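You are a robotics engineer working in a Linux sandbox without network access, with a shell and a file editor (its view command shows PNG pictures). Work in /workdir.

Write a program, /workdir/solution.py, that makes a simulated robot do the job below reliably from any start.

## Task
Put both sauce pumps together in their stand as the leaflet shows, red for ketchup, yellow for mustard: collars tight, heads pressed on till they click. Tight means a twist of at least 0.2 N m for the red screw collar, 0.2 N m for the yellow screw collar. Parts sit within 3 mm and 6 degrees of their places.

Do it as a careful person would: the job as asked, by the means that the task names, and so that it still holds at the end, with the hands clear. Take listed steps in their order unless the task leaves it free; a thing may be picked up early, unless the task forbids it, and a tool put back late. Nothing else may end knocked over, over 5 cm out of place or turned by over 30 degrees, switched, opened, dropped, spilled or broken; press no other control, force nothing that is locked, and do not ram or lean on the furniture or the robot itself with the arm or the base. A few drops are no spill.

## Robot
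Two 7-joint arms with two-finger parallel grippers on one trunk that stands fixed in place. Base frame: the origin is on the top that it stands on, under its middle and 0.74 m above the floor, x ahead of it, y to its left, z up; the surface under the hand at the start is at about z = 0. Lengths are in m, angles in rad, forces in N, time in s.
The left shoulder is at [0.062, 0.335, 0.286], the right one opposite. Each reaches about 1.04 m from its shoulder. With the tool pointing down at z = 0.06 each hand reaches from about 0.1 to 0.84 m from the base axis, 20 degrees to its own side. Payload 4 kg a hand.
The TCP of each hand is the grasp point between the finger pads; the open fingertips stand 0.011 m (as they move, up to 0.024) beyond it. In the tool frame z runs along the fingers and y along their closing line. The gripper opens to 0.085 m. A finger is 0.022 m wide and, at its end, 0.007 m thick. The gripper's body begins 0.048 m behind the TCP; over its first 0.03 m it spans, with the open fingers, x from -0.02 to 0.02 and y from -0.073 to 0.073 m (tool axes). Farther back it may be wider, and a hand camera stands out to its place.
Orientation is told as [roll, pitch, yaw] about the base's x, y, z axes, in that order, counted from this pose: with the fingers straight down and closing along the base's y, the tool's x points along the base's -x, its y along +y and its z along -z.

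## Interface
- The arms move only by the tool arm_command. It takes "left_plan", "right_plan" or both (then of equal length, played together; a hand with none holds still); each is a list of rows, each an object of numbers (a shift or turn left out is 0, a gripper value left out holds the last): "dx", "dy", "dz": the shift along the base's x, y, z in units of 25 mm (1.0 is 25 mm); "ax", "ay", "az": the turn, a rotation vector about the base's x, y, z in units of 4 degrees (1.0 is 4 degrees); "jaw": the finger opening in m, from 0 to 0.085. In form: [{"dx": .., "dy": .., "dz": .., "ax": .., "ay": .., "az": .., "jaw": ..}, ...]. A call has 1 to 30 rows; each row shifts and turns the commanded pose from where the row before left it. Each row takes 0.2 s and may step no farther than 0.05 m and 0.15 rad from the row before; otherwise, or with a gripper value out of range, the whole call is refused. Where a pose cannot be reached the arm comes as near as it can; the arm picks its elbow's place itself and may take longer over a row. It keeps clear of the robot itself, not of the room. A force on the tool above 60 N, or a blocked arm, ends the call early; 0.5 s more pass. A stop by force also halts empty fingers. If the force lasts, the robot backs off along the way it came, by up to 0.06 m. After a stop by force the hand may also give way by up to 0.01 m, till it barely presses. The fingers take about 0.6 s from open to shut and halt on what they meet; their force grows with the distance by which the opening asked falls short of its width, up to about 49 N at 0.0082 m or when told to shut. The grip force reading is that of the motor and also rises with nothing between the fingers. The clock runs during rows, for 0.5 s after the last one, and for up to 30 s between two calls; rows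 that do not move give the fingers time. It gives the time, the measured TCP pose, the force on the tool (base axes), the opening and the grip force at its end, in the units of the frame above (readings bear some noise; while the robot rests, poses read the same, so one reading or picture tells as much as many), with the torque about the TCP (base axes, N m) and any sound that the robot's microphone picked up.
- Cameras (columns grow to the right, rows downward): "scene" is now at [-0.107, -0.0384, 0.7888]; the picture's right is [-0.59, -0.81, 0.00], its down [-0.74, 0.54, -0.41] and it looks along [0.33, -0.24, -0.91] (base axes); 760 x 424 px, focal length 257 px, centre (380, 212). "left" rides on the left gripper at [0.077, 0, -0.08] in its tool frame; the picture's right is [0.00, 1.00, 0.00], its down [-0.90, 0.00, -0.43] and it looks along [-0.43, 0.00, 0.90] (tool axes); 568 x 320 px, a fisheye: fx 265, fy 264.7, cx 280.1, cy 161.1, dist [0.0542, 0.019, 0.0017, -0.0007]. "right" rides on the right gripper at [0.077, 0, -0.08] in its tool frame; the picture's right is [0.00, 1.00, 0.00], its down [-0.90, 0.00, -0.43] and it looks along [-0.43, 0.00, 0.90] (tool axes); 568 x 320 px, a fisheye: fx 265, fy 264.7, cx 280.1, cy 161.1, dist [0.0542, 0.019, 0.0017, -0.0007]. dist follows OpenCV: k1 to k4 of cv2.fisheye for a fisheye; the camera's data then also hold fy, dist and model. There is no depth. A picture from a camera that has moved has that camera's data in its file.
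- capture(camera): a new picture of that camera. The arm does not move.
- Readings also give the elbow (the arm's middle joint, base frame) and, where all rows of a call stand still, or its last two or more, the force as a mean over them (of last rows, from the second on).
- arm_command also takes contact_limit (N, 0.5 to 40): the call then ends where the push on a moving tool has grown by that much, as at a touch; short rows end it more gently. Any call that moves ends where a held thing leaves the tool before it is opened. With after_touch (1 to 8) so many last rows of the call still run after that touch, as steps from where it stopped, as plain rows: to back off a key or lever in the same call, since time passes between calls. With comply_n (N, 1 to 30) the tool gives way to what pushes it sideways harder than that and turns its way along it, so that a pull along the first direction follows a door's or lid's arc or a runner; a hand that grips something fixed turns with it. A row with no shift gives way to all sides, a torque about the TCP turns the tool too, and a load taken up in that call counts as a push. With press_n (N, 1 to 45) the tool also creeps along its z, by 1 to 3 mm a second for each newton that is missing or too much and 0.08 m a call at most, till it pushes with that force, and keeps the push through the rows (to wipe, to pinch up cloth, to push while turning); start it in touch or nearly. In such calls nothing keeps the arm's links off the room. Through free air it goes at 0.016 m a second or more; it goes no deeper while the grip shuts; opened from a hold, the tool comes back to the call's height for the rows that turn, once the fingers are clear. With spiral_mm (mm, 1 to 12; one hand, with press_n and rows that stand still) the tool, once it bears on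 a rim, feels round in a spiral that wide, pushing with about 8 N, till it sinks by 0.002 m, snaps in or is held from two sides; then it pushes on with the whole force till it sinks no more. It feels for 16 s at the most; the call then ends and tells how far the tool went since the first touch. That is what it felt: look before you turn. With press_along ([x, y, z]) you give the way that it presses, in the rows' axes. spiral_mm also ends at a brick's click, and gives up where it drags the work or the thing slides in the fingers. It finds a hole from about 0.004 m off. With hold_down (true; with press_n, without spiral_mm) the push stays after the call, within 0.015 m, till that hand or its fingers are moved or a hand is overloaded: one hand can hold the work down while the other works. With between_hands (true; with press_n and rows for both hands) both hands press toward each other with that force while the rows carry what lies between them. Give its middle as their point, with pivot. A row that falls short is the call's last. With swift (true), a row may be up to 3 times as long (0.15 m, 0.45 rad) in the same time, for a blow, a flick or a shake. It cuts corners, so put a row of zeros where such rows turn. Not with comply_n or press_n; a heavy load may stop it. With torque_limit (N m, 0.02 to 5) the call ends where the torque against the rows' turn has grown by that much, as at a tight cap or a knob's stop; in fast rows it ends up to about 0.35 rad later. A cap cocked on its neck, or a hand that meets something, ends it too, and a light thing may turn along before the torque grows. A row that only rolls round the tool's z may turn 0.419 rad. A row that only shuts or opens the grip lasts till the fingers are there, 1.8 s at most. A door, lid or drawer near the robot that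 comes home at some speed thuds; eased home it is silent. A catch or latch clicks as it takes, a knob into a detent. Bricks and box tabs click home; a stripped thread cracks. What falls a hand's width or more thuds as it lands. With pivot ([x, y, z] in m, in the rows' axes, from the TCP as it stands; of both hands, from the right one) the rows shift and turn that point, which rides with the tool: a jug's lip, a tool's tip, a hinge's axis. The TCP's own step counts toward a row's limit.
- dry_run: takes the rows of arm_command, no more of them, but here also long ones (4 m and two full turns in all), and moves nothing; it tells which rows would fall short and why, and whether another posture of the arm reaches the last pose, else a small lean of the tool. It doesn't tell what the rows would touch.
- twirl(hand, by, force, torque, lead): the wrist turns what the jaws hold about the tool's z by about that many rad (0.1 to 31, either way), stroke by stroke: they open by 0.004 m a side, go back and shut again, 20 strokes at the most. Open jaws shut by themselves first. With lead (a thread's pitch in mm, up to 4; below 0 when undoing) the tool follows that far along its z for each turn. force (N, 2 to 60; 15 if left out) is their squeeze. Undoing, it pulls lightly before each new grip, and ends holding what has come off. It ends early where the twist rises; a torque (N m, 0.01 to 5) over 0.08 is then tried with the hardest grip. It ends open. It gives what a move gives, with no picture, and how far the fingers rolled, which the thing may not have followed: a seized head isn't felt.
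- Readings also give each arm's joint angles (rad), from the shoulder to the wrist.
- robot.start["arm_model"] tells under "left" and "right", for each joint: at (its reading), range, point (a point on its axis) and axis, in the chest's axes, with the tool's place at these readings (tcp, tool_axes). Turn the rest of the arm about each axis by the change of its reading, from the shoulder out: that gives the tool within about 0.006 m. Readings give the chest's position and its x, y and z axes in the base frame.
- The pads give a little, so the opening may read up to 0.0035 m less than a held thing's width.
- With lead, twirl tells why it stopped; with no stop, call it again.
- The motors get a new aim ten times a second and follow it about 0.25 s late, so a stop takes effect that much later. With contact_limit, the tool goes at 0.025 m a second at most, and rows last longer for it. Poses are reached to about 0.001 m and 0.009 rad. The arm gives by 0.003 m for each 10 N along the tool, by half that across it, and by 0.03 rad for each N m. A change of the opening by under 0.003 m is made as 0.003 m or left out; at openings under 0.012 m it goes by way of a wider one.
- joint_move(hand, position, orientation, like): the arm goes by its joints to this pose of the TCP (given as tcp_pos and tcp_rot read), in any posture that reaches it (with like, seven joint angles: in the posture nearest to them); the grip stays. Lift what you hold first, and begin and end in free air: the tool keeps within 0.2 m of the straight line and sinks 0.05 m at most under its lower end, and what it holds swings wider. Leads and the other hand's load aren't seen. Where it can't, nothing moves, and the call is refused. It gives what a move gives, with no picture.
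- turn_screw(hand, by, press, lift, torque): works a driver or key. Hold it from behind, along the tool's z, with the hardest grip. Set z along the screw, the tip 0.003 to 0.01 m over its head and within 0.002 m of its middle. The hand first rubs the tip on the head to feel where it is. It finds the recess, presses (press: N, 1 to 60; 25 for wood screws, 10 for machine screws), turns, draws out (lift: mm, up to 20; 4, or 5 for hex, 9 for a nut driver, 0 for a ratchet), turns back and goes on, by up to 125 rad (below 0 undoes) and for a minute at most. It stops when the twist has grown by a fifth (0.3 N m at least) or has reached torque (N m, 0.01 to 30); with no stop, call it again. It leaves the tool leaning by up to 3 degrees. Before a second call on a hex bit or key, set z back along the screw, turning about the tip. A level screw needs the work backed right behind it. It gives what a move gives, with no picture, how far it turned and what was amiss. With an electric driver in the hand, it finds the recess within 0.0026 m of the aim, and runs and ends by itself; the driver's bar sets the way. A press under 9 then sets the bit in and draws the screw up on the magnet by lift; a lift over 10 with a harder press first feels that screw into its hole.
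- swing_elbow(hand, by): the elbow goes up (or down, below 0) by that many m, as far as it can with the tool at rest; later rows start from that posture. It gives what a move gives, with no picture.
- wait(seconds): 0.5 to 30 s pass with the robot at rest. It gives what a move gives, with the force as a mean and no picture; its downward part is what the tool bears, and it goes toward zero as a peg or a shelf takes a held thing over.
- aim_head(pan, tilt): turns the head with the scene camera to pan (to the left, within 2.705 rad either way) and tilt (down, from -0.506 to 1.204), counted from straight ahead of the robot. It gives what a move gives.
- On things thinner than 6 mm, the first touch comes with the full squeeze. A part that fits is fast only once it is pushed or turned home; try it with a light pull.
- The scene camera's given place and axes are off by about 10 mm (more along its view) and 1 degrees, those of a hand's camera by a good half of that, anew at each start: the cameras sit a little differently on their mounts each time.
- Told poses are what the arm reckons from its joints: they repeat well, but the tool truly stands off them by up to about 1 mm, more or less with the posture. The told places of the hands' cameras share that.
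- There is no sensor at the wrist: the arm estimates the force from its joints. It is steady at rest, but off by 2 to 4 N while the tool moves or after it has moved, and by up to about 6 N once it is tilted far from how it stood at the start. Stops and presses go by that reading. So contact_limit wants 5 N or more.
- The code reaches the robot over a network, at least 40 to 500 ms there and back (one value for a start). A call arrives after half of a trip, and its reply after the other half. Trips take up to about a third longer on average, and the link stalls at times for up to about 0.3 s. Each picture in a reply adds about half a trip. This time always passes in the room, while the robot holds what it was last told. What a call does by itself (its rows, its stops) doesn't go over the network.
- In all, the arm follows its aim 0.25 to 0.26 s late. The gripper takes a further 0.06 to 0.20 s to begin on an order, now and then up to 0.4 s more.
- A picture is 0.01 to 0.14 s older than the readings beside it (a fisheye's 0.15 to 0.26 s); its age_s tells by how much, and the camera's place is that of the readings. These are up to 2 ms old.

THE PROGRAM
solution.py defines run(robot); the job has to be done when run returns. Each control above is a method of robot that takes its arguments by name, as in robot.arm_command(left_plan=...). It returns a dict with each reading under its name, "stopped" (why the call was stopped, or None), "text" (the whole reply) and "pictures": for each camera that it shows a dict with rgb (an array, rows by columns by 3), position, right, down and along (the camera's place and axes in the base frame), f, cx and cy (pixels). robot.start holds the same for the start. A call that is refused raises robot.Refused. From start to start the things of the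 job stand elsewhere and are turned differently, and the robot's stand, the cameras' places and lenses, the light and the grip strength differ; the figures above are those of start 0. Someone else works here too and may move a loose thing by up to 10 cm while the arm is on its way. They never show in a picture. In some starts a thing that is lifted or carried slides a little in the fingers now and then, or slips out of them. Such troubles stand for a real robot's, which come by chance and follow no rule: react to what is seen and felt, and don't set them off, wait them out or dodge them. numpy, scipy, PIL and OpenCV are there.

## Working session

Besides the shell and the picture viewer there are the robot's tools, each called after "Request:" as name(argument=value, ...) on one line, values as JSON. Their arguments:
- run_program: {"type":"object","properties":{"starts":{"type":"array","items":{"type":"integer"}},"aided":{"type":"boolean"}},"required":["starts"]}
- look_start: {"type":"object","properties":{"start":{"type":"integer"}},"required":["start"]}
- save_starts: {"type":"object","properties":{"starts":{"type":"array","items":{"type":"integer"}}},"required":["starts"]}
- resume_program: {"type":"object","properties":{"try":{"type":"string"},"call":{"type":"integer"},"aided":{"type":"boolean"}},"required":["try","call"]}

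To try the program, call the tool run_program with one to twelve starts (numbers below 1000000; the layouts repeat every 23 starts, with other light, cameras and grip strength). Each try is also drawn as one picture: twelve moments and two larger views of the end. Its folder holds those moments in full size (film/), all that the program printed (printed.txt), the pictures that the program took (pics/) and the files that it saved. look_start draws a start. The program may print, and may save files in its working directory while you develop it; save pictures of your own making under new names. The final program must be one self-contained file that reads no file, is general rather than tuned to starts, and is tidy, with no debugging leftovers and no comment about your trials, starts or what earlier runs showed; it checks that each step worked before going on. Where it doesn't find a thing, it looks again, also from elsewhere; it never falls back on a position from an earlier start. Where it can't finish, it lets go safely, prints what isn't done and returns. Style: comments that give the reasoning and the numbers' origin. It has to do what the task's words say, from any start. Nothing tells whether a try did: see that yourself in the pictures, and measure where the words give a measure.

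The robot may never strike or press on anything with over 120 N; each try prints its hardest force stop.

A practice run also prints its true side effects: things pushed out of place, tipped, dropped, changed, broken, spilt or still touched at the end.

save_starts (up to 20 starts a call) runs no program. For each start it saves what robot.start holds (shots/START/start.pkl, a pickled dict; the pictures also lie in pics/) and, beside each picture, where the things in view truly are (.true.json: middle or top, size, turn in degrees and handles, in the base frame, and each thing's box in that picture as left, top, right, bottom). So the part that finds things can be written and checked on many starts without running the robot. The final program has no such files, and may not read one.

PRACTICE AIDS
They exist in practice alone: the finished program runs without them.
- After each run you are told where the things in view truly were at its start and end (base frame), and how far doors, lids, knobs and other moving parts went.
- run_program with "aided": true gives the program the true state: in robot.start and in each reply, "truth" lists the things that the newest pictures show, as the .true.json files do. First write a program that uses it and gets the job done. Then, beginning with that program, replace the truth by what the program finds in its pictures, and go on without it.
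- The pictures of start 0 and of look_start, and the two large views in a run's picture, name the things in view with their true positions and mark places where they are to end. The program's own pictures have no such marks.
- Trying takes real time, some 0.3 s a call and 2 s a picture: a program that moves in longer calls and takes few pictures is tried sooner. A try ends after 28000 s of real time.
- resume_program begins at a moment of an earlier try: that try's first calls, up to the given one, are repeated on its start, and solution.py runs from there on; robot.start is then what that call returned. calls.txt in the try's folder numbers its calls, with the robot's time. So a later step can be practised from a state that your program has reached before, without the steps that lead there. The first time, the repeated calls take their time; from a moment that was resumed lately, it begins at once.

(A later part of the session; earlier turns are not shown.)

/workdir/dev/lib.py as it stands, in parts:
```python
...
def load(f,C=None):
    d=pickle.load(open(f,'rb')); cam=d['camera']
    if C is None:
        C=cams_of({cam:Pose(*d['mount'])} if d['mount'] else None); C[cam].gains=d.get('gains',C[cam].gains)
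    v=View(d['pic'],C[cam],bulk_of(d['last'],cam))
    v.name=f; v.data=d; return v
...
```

```bash
cd /workdir; for r in runs/032_*; do echo -n "${r##*start}: "; for s in red yellow; do grep "inspect $s head" $r/log.txt | sed 's/.*head //' | tail -1 | tr -d '\n'; echo -n " x$(grep -c "over_pump $s head" $r/log.txt) | "; done; echo; done; grep -n -B6 -A8 "TROUBLE" runs/032_start239/log.txt | cut -c1-170 | head -130
```

```text
233: [-0.6 0.0 -0.6][-0.8 1.0 -0.7]  x0 | [-0.0 0.2 -0.2][-0.2 -0.0 -0.1]  x0 | 
234: [-0.4 1.0 -0.1][-0.2 0.2 -1.3]  x0 | [1.3 -0.7 0.3][1.6 1.7 0.3]  x2 | 
235: [-0.3 -0.0 -0.2][-1.2 0.4 -0.9]  x0 | [-0.5 1.3 -0.1][-1.6 -1.1 -0.1]  x1 | 
236: [0.0 -0.1 -0.3][-0.3 0.1 -0.5]  x0 | [-0.0 0.6 -0.4][-0.4 -0.0 0.7]  x0 | 
237: [-0.6 1.0 -0.5][-0.6 -0.5 -0.3]  x1 | [0.8 -0.6 -0.4][1.4 0.0 -0.7]  x1 | 
238: [-0.3 -1.0 -1.2][1.4 2.1 1.3]  x1 | [0.7 0.2 -0.0][-1.2 1.2 -0.0]  x0 | 
239: [0.7 0.5 -0.0][-1.2 2.2 0.3]  x1 | [1.2 0.2 -0.1][-0.2 2.2 -0.0]  x2 | 
240: [0.8 0.4 0.4][-1.2 0.1 -0.2]  x0 | [1.0 1.3 -0.1][-1.1 0.7 -0.2]  x2 | 
241: [-1.3 0.5 -0.7][-0.3 -1.5 -0.4]  x2 | [-0.4 0.5 -0.1][-1.0 -0.1 -0.4]  x1 | 
242: [-1.0 0.2 0.3][-1.0 -1.2 0.6]  x1 | [0.8 0.6 -0.3][-1.1 0.4 0.4]  x0 | 
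243: [-0.2 0.8 -0.3][0.1 -0.6 0.1]  x0 | [-0.9 -0.8 0.1][1.9 -1.5 0.4]  x1 | 
244: [-0.6 -0.4 -0.5][-0.2 -0.2 -0.5]  x0 | [-1.2 0.9 -0.1][-1.3 -1.5 0.6]  x2 | 
2-192s #94 v27 gather 1 wanted; lost | spring [299 179 30] 0
3-192s #94 v27 survey stand [495.3 -70.5 -0.1][-0.0 -0.0 135.0] mounts [-0.4 4.5 2.3][-0.1 0.5 -0.3] [5.4 3.2 2.6][0.4 -0.1 0.4] lost
4-194s #95 v27 ===== red jar cpu 88
5-194s #95 v27  take barrel left [517 -39 59] lean 19 cost 1 grip 0 open 54
6-202s #98 v28   review barrel True 0.94/54 moved [-0.7 -0.2 0.4] 
7-206s #101 v29   review barrel True 0.92/68 moved [0.7 -5.7 0.9] 
8:206s #101 v29 TROUBLE the barrel lies otherwise than it seemed from afar
9-208s #102 v29 ===== red jar cpu 92
10-208s #102 v29  take barrel left [517 -45 61] lean 23 cost 3 grip 0 open 54
11-215s #105 v30   review barrel True 0.94/56 moved [0.0 0.2 0.2] 
12-219s #108 v31   review barrel True 0.78/76 moved [0.2 1.1 -0.2] 
13-224s #112 v32   review barrel True 0.72/84 moved [1.3 -1.2 -0.5] 
14-234s #120 v33   load 0.80/89 moved [0.3 0.2 -0.0] [-0.0 0.1 -0.0] 
15-234s #120 v33  taken, gap [33.7]
16-234s #120 v33  leave barrel at board [298 73 10] lean 0 drop 0
--
31-324s #143 v36   lower True from [-0.3 -0.5 34.3][0.2 0.1 -0.1] M[-0.02 0.19 0.10] to [1.0 0.4 -6.2] F [1.4 1.1 -0.8]
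32-329s #146 v36  take jar right [697 -414 50] lean 0 cost 0 grip 0 open 78
33-342s #151 v37   review jar True 0.87/237 moved [-0.5 1.0 -0.1] 
34-346s #154 v38   review jar True 0.81/247 moved [-0.5 -0.8 -0.0] 
35-352s #158 v39   review jar True 0.67/217 moved [-0.0 0.0 0.0] 
36-361s #164 v39     arm_command {} STOP stopped in row 7 (right hand): the held thing left the tool HEARD thud [1.1 0.0 1.3]
37:361s #164 v39 TROUBLE the jar slipped out of the fingers
38-362s #165 v39 ===== red jar cpu 99
39-383s #178 v43 gather 1 wanted; lost | jar [694 -409 50] 0
40-383s #178 v43  take jar right [694 -409 50] lean 0 cost 2 grip 0 open 78
41-396s #181 v44   review jar True 0.80/241 moved [0.2 0.8 0.0] 
42-400s #184 v45   review jar True 0.83/252 moved [-0.0 0.2 -0.0] 
43-405s #188 v46   review jar True 0.76/210 moved [0.0 0.4 -0.0] 
44-413s #194 v47   load 0.79/181 moved [-0.1 0.5 0.2] [-0.2 -0.1 0.0] 
45-413s #194 v47  taken, gap [58.1]
--
57-481s #227 v53   review jar True 0.85/229 moved [-0.3 0.6 -0.0] 
58-487s #231 v54   review spring True 0.09/54 moved [0.0 0.0 0.0] 
59-487s #231 v54   review jar True 0.82/180 moved [0.4 0.2 0.0] 
60-496s #237 v55   load 0.89/130 moved [0.0 0.3 0.1] [0.0 -0.4 -0.1] 
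61-496s #237 v55  taken, gap [58.1]
62-496s #237 v55  leave jar at stand [459 -34 6] lean 15 drop 0
63:499s #239 v55 TROUBLE joint_move was refused: it found no way there; nothing moved
64-499s #239 v55     refused right from [1.049 0.449 -0.206 1.599 -1.922 -0.365 -1.175] to [1.070 0.278 0.610 1.814 -0.306 0.865 -2.683] other [-0.068 -0.194 0.712 1.676 
65:499s #240 v55 TROUBLE joint_move was refused: it found no way there; nothing moved
66-499s #240 v55     refused right from [1.049 0.449 -0.206 1.599 -1.922 -0.365 -1.175] to [1.063 0.334 0.341 1.743 -0.839 0.459 -2.185] other [-0.068 -0.194 0.712 1.676 
67:499s #241 v55 TROUBLE joint_move was refused: it found no way there; nothing moved
68-499s #241 v55     refused right from [1.049 0.449 -0.206 1.599 -1.922 -0.365 -1.175] to [1.058 0.372 0.160 1.696 -1.196 0.187 -1.852] other [-0.068 -0.194 0.712 1.676 
69:502s #243 v55 TROUBLE joint_move was refused: it found no way there; nothing moved
70-502s #243 v55     refused right from [1.052 0.426 -0.082 1.628 -1.703 -0.180 -1.377] to [1.058 0.372 0.160 1.696 -1.196 0.187 -1.852] other [-0.068 -0.194 0.712 1.676 
71-502s #243 v55  leave jar at jar [380 -160 0] lean 15 drop 0
72-511s #247 v56   load 0.85/141 moved [-0.2 0.2 -0.2] [0.0 0.0 -0.2] 
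73-511s #247 v56   host jar 0.42/97 moved [0.0 0.0 0.0] 0.0 
74-514s #250 v57   load 0.78/140 moved [0.3 0.4 0.1] [-0.1 0.0 -0.1] 
75-514s #250 v57   host jar 0.61/79 moved [0.0 0.0 0.0] 0.0 
76-518s #252 v57   lower True from [0.0 -0.3 5.1][-0.0 0.1 0.2] M[-0.02 0.17 -0.22] to [-0.2 0.1 -0.2] F [2.5 1.8 3.7]
77-523s #255 v57 ===== yellow jar cpu 124
--
89-578s #289 v63   tip_in True to [-0.2 0.3 0.1] [0.1 -0.1 -0.0] F [2.2 1.4 1.0] M [-0.34 0.24 -0.05]
90-590s #298 v65   inspect jar [-0.2 0.5 -0.7][-0.3 -0.4 179.9] 
91-593s #299 v65 ===== red lid cpu 131
92-593s #299 v65  take red lid right [830 -330 13] lean 15 cost 1 grip 4 open 56
93-604s #302 v66   review red lid True 0.94/208 moved [-1.3 1.6 -0.1] 
94-608s #305 v67   review red lid False 0.00/218 moved [0.0 0.0 0.0] 
95:608s #305 v67 TROUBLE the red lid is not where it was
96-613s #306 v67 ===== red lid cpu 136
97-638s #320 v71 gather 1 wanted; lost | red lid [778 -369 13] 0
98-638s #320 v71  take red lid right [778 -369 13] lean 15 cost 1 grip 4 open 56
99-651s #323 v72   review red lid True 0.94/194 moved [0.2 0.4 -0.0] 
100-654s #326 v73   review red lid True 0.79/196 moved [0.1 -0.2 0.0] 
101-659s #330 v74   review red lid True 0.83/191 moved [0.6 -0.1 0.0] 
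102-667s #336 v75   load 0.83/159 moved [-0.4 0.3 -0.1] [-0.1 -0.9 0.0] 
103-667s #336 v75  taken, gap [34.3]
--
125-763s #401 v85   tip_in True to [0.4 0.1 -0.4] [-0.1 -0.0 0.0] F [-4.1 5.4 19.3] M [0.03 -0.10 0.19]
126-777s #410 v87   inspect yellow lid [-0.7 -0.1 0.1][0.2 -0.6 -179.6] 
127-779s #411 v87 ===== red barrel cpu 148
128-779s #411 v87  take barrel left [286 -58 56] lean 0 cost 0 grip 0 open 54
129-785s #414 v88   review barrel False 0.01/60 moved [0.0 0.0 0.0] 
130-785s #414 v88   review barrel True 0.90/60 moved [-0.2 -0.2 0.0] 
131:785s #414 v88 TROUBLE the barrel is not where it was
132-785s #414 v88 ===== red barrel cpu 150
133-811s #426 v92 gather 1 wanted; lost barrel
134-846s #441 v96 gather 1 wanted; lost barrel
135-846s #441 v96  take barrel right [286 -58 57] lean 0 cost 0 grip 0 open 54
136-868s #446 v97   review barrel True 0.95/60 moved [-0.5 0.4 -0.0] 
137-872s #449 v98   review barrel True 0.92/91 moved [0.1 0.5 -0.0] 
138-877s #453 v99   review barrel True 0.88/99 moved [-0.3 -0.1 -0.0] 
139-885s #459 v100   load 0.81/88 moved [-0.5 -0.2 -0.0] [0.6 -0.4 0.0] 
--
143-890s #463 v101   host red lid 0.88/164 moved [-0.1 0.9 0.0] 0.1 
144-893s #466 v102   load 0.81/87 moved [0.3 0.1 0.0] [0.0 -0.1 -0.0] 
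145-893s #466 v102   host red lid 0.93/166 moved [-0.3 0.8 -0.0] 0.1 
146-904s #469 v102   lower True from [-0.4 -0.0 109.4][-0.3 0.1 -0.1] M[-0.16 0.36 -0.01] to [-0.2 -0.2 -0.8] F [1.5 1.8 0.5]
147-918s #478 v104   inspect barrel [0.4 0.1 0.5][-0.2 -0.5 40.0] 
148-920s #479 v104 ===== yellow barrel cpu 167
149:940s #492 v108 TROUBLE the left arm reaches none of the poses
150:973s #514 v115 TROUBLE the right arm reaches none of the poses
151-986s #523 v118 gather 1 wanted; lost | barrel [158 45 13] 86
152-986s #523 v118  take barrel right [158 45 13] lean 26 cost 2 grip 14 open 54
153-1000s #526 v119   review barrel True 0.66/112 moved [0.1 -0.7 -0.4] 
154-1004s #529 v120   review barrel True 0.68/92 moved [-0.2 -0.3 0.0] 
155-1009s #533 v121   review barrel True 0.46/63 moved [0.6 0.1 0.4] 
156-1017s #539 v122   load 0.59/59 moved [-0.1 1.1 0.3] [-0.0 0.4 -0.1] 
157-1017s #539 v122  taken, gap [34.0]
158-1017s #539 v122  leave barrel at yellow lid [458 -34 14] lean 60 drop 6
--
177-1093s #588 v132   lower True from [-0.3 0.1 5.3][0.0 0.2 -0.1] M[-0.16 0.37 -0.13] to [0.0 -0.1 -0.1] F [1.8 0.8 1.6]
178-1102s #595 v133   host barrel 0.97/56 moved [-0.8 -0.4 -0.1] -0.2 
179-1102s #595 v133   in bore ball
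180-1104s #596 v133 ===== yellow ball cpu 181
181-1104s #596 v133  take ball right [340 110 27] lean 0 cost 0 grip 0 open 32
182-1108s #599 v134   review ball False 0.05/12 moved [0.0 0.0 0.0] 
183:1108s #599 v134 TROUBLE the ball is not where it was
184-1110s #600 v134 ===== yellow ball cpu 181
185-1128s #612 v138 gather 1 wanted; lost | ball [336 105 27] 0
186-1128s #612 v138  take ball right [336 105 27] lean 0 cost 1 grip 0 open 32
187-1133s #615 v139   review ball True 0.69/12 moved [0.0 0.5 -0.0] 
188-1137s #618 v140   review ball True 0.81/20 moved [0.2 -0.6 -0.0] 
189-1142s #622 v141   review ball True 0.75/20 moved [0.0 -0.3 -0.0] 
190-1150s #630 v142   load 0.67/12 moved [0.0 0.0 0.0] [0.0 0.0 0.0] 
191-1150s #630 v142  taken, gap [11.9]
--
230-1272s #715 v159 ===== red plunger cpu 190
231-1272s #715 v159  take red plunger right [597 33 33] lean 0 cost 0 grip 0 open 30
232-1280s #718 v160   review red plunger True 0.92/39 moved [-0.2 -0.2 0.0] 
233-1284s #721 v161   review red plunger True 0.95/86 moved [-0.0 -0.2 0.0] 
234-1290s #725 v162   review red plunger True 0.95/96 moved [0.1 -0.2 -0.0] 
235-1296s #730 v162     arm_command {} STOP stopped in row 4 (right hand): the held thing left the tool HEARD None [2.1 1.3 2.0]
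236:1296s #730 v162 TROUBLE the red plunger slipped out of the fingers
237-1299s #732 v162 ===== red plunger cpu 193
238-1322s #745 v166 gather 1 wanted; lost | red plunger [597 33 33] 0
239-1322s #745 v166  take red plunger right [597 33 33] lean 0 cost 1 grip 0 open 30
240-1330s #748 v167   review red plunger True 0.88/37 moved [0.3 0.1 -0.0] 
```

```bash
cd /workdir && sed -n 16,31p runs/032_start239/log.txt | cut -c1-220; grep -A7 "leave barrel at board" runs/02[378]_*/log.txt runs/03[02]_*/log.txt | grep "lower\|push\|host" | sed 's/.log.txt-[0-9]*s #[0-9]* / /' | cut -c1-170; python3 - <<'E'
import pickle, numpy as np, cv2
ims=[]
for n in (33,34,35,36,52,53,54,88,118):
    d=pickle.load(open(f'runs/032_start239/v{n:03d}.pkl','rb')); im=np.ascontiguousarray(d['pic']['rgb'][...,::-1])
    cv2.putText(im,f"v{n} t={d['last']['t']:.0f}",(5,20),0,0.6,(0,0,255),2); ims.append(im)
cv2.imwrite('tmp/a.png',np.vstack([np.hstack(ims[i:i+3]) for i in (0,3,6)]))
E
```

```text
234s #120 v33  leave barrel at board [298 73 10] lean 0 drop 0
240s #124 v34   load 0.76/86 moved [0.5 0.0 -0.0] [0.0 0.2 0.0] 
240s #124 v34   host board 0.90/229 moved [-0.1 -0.3 -0.2] -0.0 
242s #127 v35   load 0.79/90 moved [0.4 -0.0 -0.0] [-0.0 0.3 0.0] 
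242s #127 v35   host board 0.91/226 moved [0.1 -0.3 -0.2] -0.1 
248s #130 v35     arm_command {'contact_limit': 7} STOP  changed by as much as was asked HEARD None [1.3 0.8 -1.7]
266s #131 v35    push 10 spiral_mm F[1.3 0.8 -1.7] M[-0.24 -0.18 0.06] moved [0.0 0.4 -2.3] F [2.1 1.2 4.6]
283s #132 v35    push 10 spiral_mm F[2.1 1.2 4.6] M[-0.19 -0.22 -0.12] moved [0.1 -0.8 -2.9] F [1.0 1.3 7.6]
283s #132 v35   lower False from [0.2 0.3 34.7][-0.0 -0.0 0.0] M[-0.06 0.05 0.15] to [0.8 -1.3 23.7] F [1.0 1.3 7.6]
285s #135 v36   load 0.80/90 moved [0.9 3.1 -5.7] [-2.8 1.2 5.6] 
285s #135 v36   host board 0.93/222 moved [-0.1 -0.2 -0.2] -0.1 
292s #139 v36     arm_command {'contact_limit': 7} STOP  changed by as much as was asked HEARD None [1.9 0.7 -2.0]
309s #140 v36    push 10 spiral_mm F[1.9 0.7 -2.0] M[-0.10 0.17 0.34] moved [3.6 3.7 -3.4] F [-3.8 0.4 6.2]
323s #142 v36     arm_command {'press_n': 10, 'press_along': [0, 0, -1], 'spiral_mm': 5.5} STOP stopped in row 3 (left hand): it sank and bears again, or is held from two sides HEARD None [0.7 0.5 -0.2]
323s #142 v36    push 10 spiral_mm F[-2.5 0.3 5.0] M[0.22 -0.18 0.09] moved [4.6 3.0 -32.5] F [0.7 0.5 -0.2]
324s #143 v36   lower True from [-0.3 -0.5 34.3][0.2 0.1 -0.1] M[-0.02 0.19 0.10] to [1.0 0.4 -6.2] F [1.4 1.1 -0.8]
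runs/023_start162 v32   host board 0.92/272 moved [0.4 0.3 -0.2] -0.0 
runs/023_start162 v33   host board 0.91/270 moved [0.4 0.1 -0.2] -0.0 
runs/023_start162 v33   lower True from [-0.0 -0.3 34.9][0.1 -0.1 -0.3] M[-0.17 -0.24 -0.11] to [0.7 -0.3 0.1] F [0.0 1.0 0.7]
runs/023_start164 v32   host board 0.94/267 moved [0.3 0.1 -0.1] 0.0 
runs/023_start164 v33   host board 0.93/264 moved [0.3 -0.0 -0.2] 0.0 
runs/023_start164 v33   lower True from [-0.5 -0.0 34.9][-0.2 0.0 -0.0] M[0.06 0.16 0.17] to [-0.4 0.2 0.2] F [1.9 -0.7 2.1]
runs/023_start168 v28   host board 0.88/237 moved [0.3 -0.6 -0.1] -0.2 
runs/023_start168 v29   host board 0.91/222 moved [0.5 -0.5 -0.1] -0.1 
runs/023_start168 v29   lower True from [0.1 -0.3 35.1][-0.0 0.3 0.0] M[0.41 0.29 -0.22] to [0.3 -0.4 0.0] F [1.1 -2.2 4.0]
runs/023_start170 v36   host board 0.93/260 moved [0.5 0.0 -0.1] -0.0 
runs/023_start170 v37   host board 0.92/250 moved [0.5 -0.2 -0.2] -0.0 
runs/023_start170 v37   lower True from [-0.5 0.2 35.2][-0.1 0.2 0.2] M[0.16 -0.05 0.03] to [0.2 0.2 -1.2] F [-1.2 -0.2 0.8]
runs/023_start171 v32   host board 0.89/115 moved [-0.0 0.0 -0.2] -0.3 
runs/023_start171 v33   host board 0.89/106 moved [-0.0 0.2 -0.2] -0.2 
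runs/023_start171 v33   lower True from [0.4 0.5 34.8][-0.2 0.1 0.2] M[-0.07 -0.02 0.12] to [0.5 0.0 -0.1] F [-0.7 0.4 4.0]
runs/028_start208 v36   host board 0.92/274 moved [0.2 0.4 -0.1] -0.0 
runs/028_start208 v37   host board 0.90/270 moved [0.6 0.3 -0.1] -0.0 
runs/028_start208 v37   lower True from [-0.2 -0.4 35.2][0.2 -0.0 0.1] M[0.01 0.28 0.17] to [-0.3 -0.1 0.3] F [0.2 0.2 4.3]
runs/028_start210 v28   host board 0.84/147 moved [-0.2 0.3 -0.2] 0.1 
runs/028_start210 v29   host board 0.82/136 moved [0.0 0.1 -0.2] 0.1 
runs/028_start210 v29   lower True from [-0.0 0.1 35.0][0.2 -0.2 0.1] M[0.40 -0.01 0.18] to [-0.1 -0.4 0.4] F [-0.5 0.2 1.3]
runs/028_start214 v28   host board 0.89/235 moved [0.2 -0.4 -0.1] 0.0 
runs/028_start214 v29   host board 0.90/223 moved [-0.1 -0.3 -0.1] -0.0 
runs/028_start214 v29   lower True from [0.2 0.5 34.2][-0.1 -0.2 -0.2] M[-0.24 -0.06 0.13] to [-0.1 -0.2 0.6] F [1.0 1.2 0.6]
runs/028_start216 v32   host board 0.90/241 moved [0.7 0.0 -0.2] -0.0 
runs/028_start216 v33   host board 0.89/238 moved [0.5 0.0 -0.2] 0.0 
runs/028_start216 v33   lower True from [0.1 -0.1 34.8][0.1 -0.2 -0.2] M[-0.03 -0.08 0.01] to [-0.5 -1.0 0.8] F [0.3 -0.1 5.2]
runs/028_start217 v32   host board 0.85/159 moved [0.0 -0.2 -0.1] -0.2 
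runs/028_start217 v33   host board 0.86/143 moved [-0.1 -0.1 -0.1] -0.2 
runs/028_start217 v33   lower True from [-0.2 -0.4 35.4][0.1 -0.2 -0.2] M[-0.16 -0.23 0.09] to [-0.1 -0.7 0.1] F [-0.9 0.6 3.7]
runs/030_start231 v36   host board 0.88/234 moved [0.6 0.1 -0.0] -0.2 
runs/030_start231 v37   host board 0.89/216 moved [0.3 0.2 -0.0] -0.2 
runs/030_start231 v37   lower True from [0.2 -0.1 34.4][-0.1 0.0 0.1] M[-0.03 -0.14 0.08] to [0.2 0.2 -0.0] F [1.4 0.5 0.8]
runs/032_start233 v28   host board 0.91/213 moved [0.6 0.2 -0.2] -0.1 
runs/032_start233 v29   host board 0.88/207 moved [0.7 0.3 -0.1] -0.1 
runs/032_start233 v29   lower True from [0.2 -0.0 34.8][-0.1 0.0 0.1] M[0.04 -0.14 0.02] to [0.1 0.2 -0.1] F [0.0 0.9 0.9]
runs/032_start237 v28   host board 0.92/245 moved [-0.2 0.1 -0.2] -0.2 
runs/032_start237 v29   host board 0.90/252 moved [-0.2 0.1 -0.2] -0.2 
runs/032_start237 v29   lower True from [0.4 -0.4 34.2][-0.1 0.1 0.1] M[0.19 0.09 0.05] to [-0.5 0.0 0.5] F [-0.2 1.0 1.5]
runs/032_start239 v34   host board 0.90/229 moved [-0.1 -0.3 -0.2] -0.0 
runs/032_start239 v35   host board 0.91/226 moved [0.1 -0.3 -0.2] -0.1 
runs/032_start239 v35    push 10 spiral_mm F[1.3 0.8 -1.7] M[-0.24 -0.18 0.06] moved [0.0 0.4 -2.3] F [2.1 1.2 4.6]
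runs/032_start239 v35    push 10 spiral_mm F[2.1 1.2 4.6] M[-0.19 -0.22 -0.12] moved [0.1 -0.8 -2.9] F [1.0 1.3 7.6]
runs/032_start240 v28   host board 0.92/245 moved [0.6 0.2 -0.2] -0.1 
runs/032_start240 v29   host board 0.91/239 moved [0.5 0.0 -0.2] -0.1 
runs/032_start240 v29    push 10 spiral_mm F[0.1 -0.1 -0.1] M[0.20 0.08 0.11] moved [3.4 -1.3 -29.8] F [0.2 0.1 -0.3]
runs/032_start244 v32   host board 0.88/250 moved [0.3 -0.1 -0.1] -0.1 
runs/032_start244 v33   host board 0.89/241 moved [0.0 -0.0 -0.1] -0.1 
runs/032_start244 v33   lower True from [-0.7 0.2 35.1][0.1 0.2 0.2] M[0.00 0.04 0.02] to [0.6 0.1 0.4] F [1.0 -0.3 2.7]
```

View /workdir/tmp/a.png

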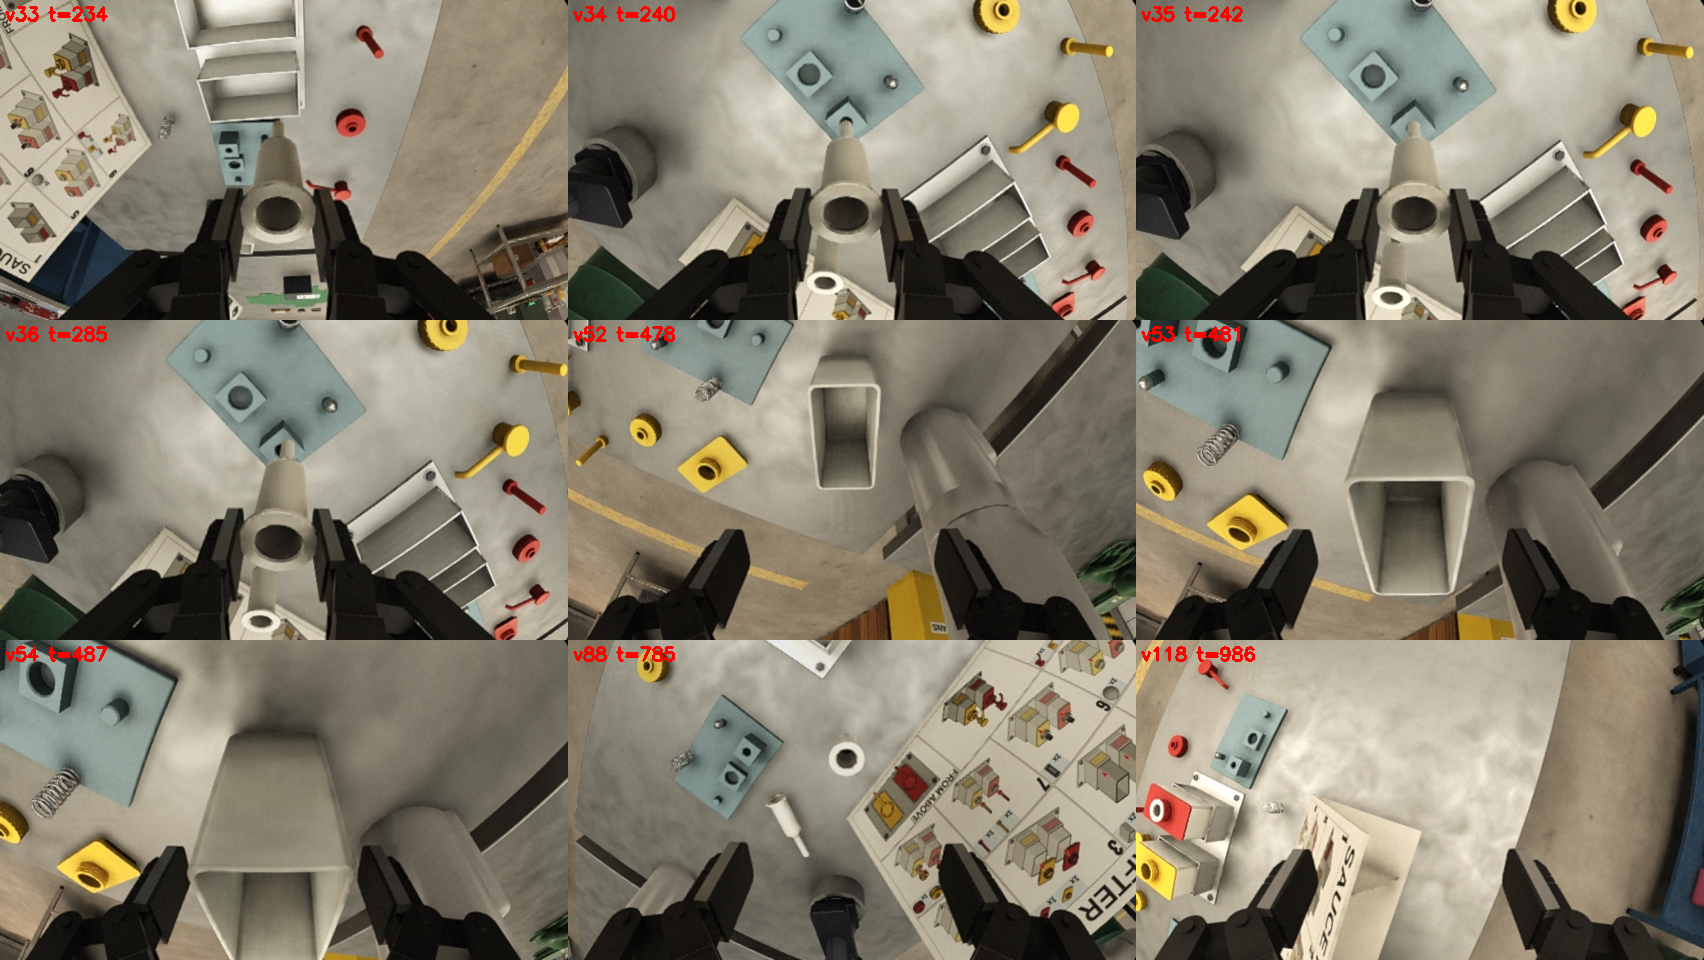

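```bash
cd /workdir && wc -l src/*.py
```

```text
   110 src/00_head.py
   140 src/10_solids.py
    94 src/20_view.py
    84 src/30_things.py
    49 src/35_parts.py
   146 src/40_arm.py
   156 src/50_fit.py
   303 src/55_find.py
   310 src/60_hand.py
   381 src/65_plan.py
   228 src/70_counter.py
   635 src/80_job.py
  2636 total
```

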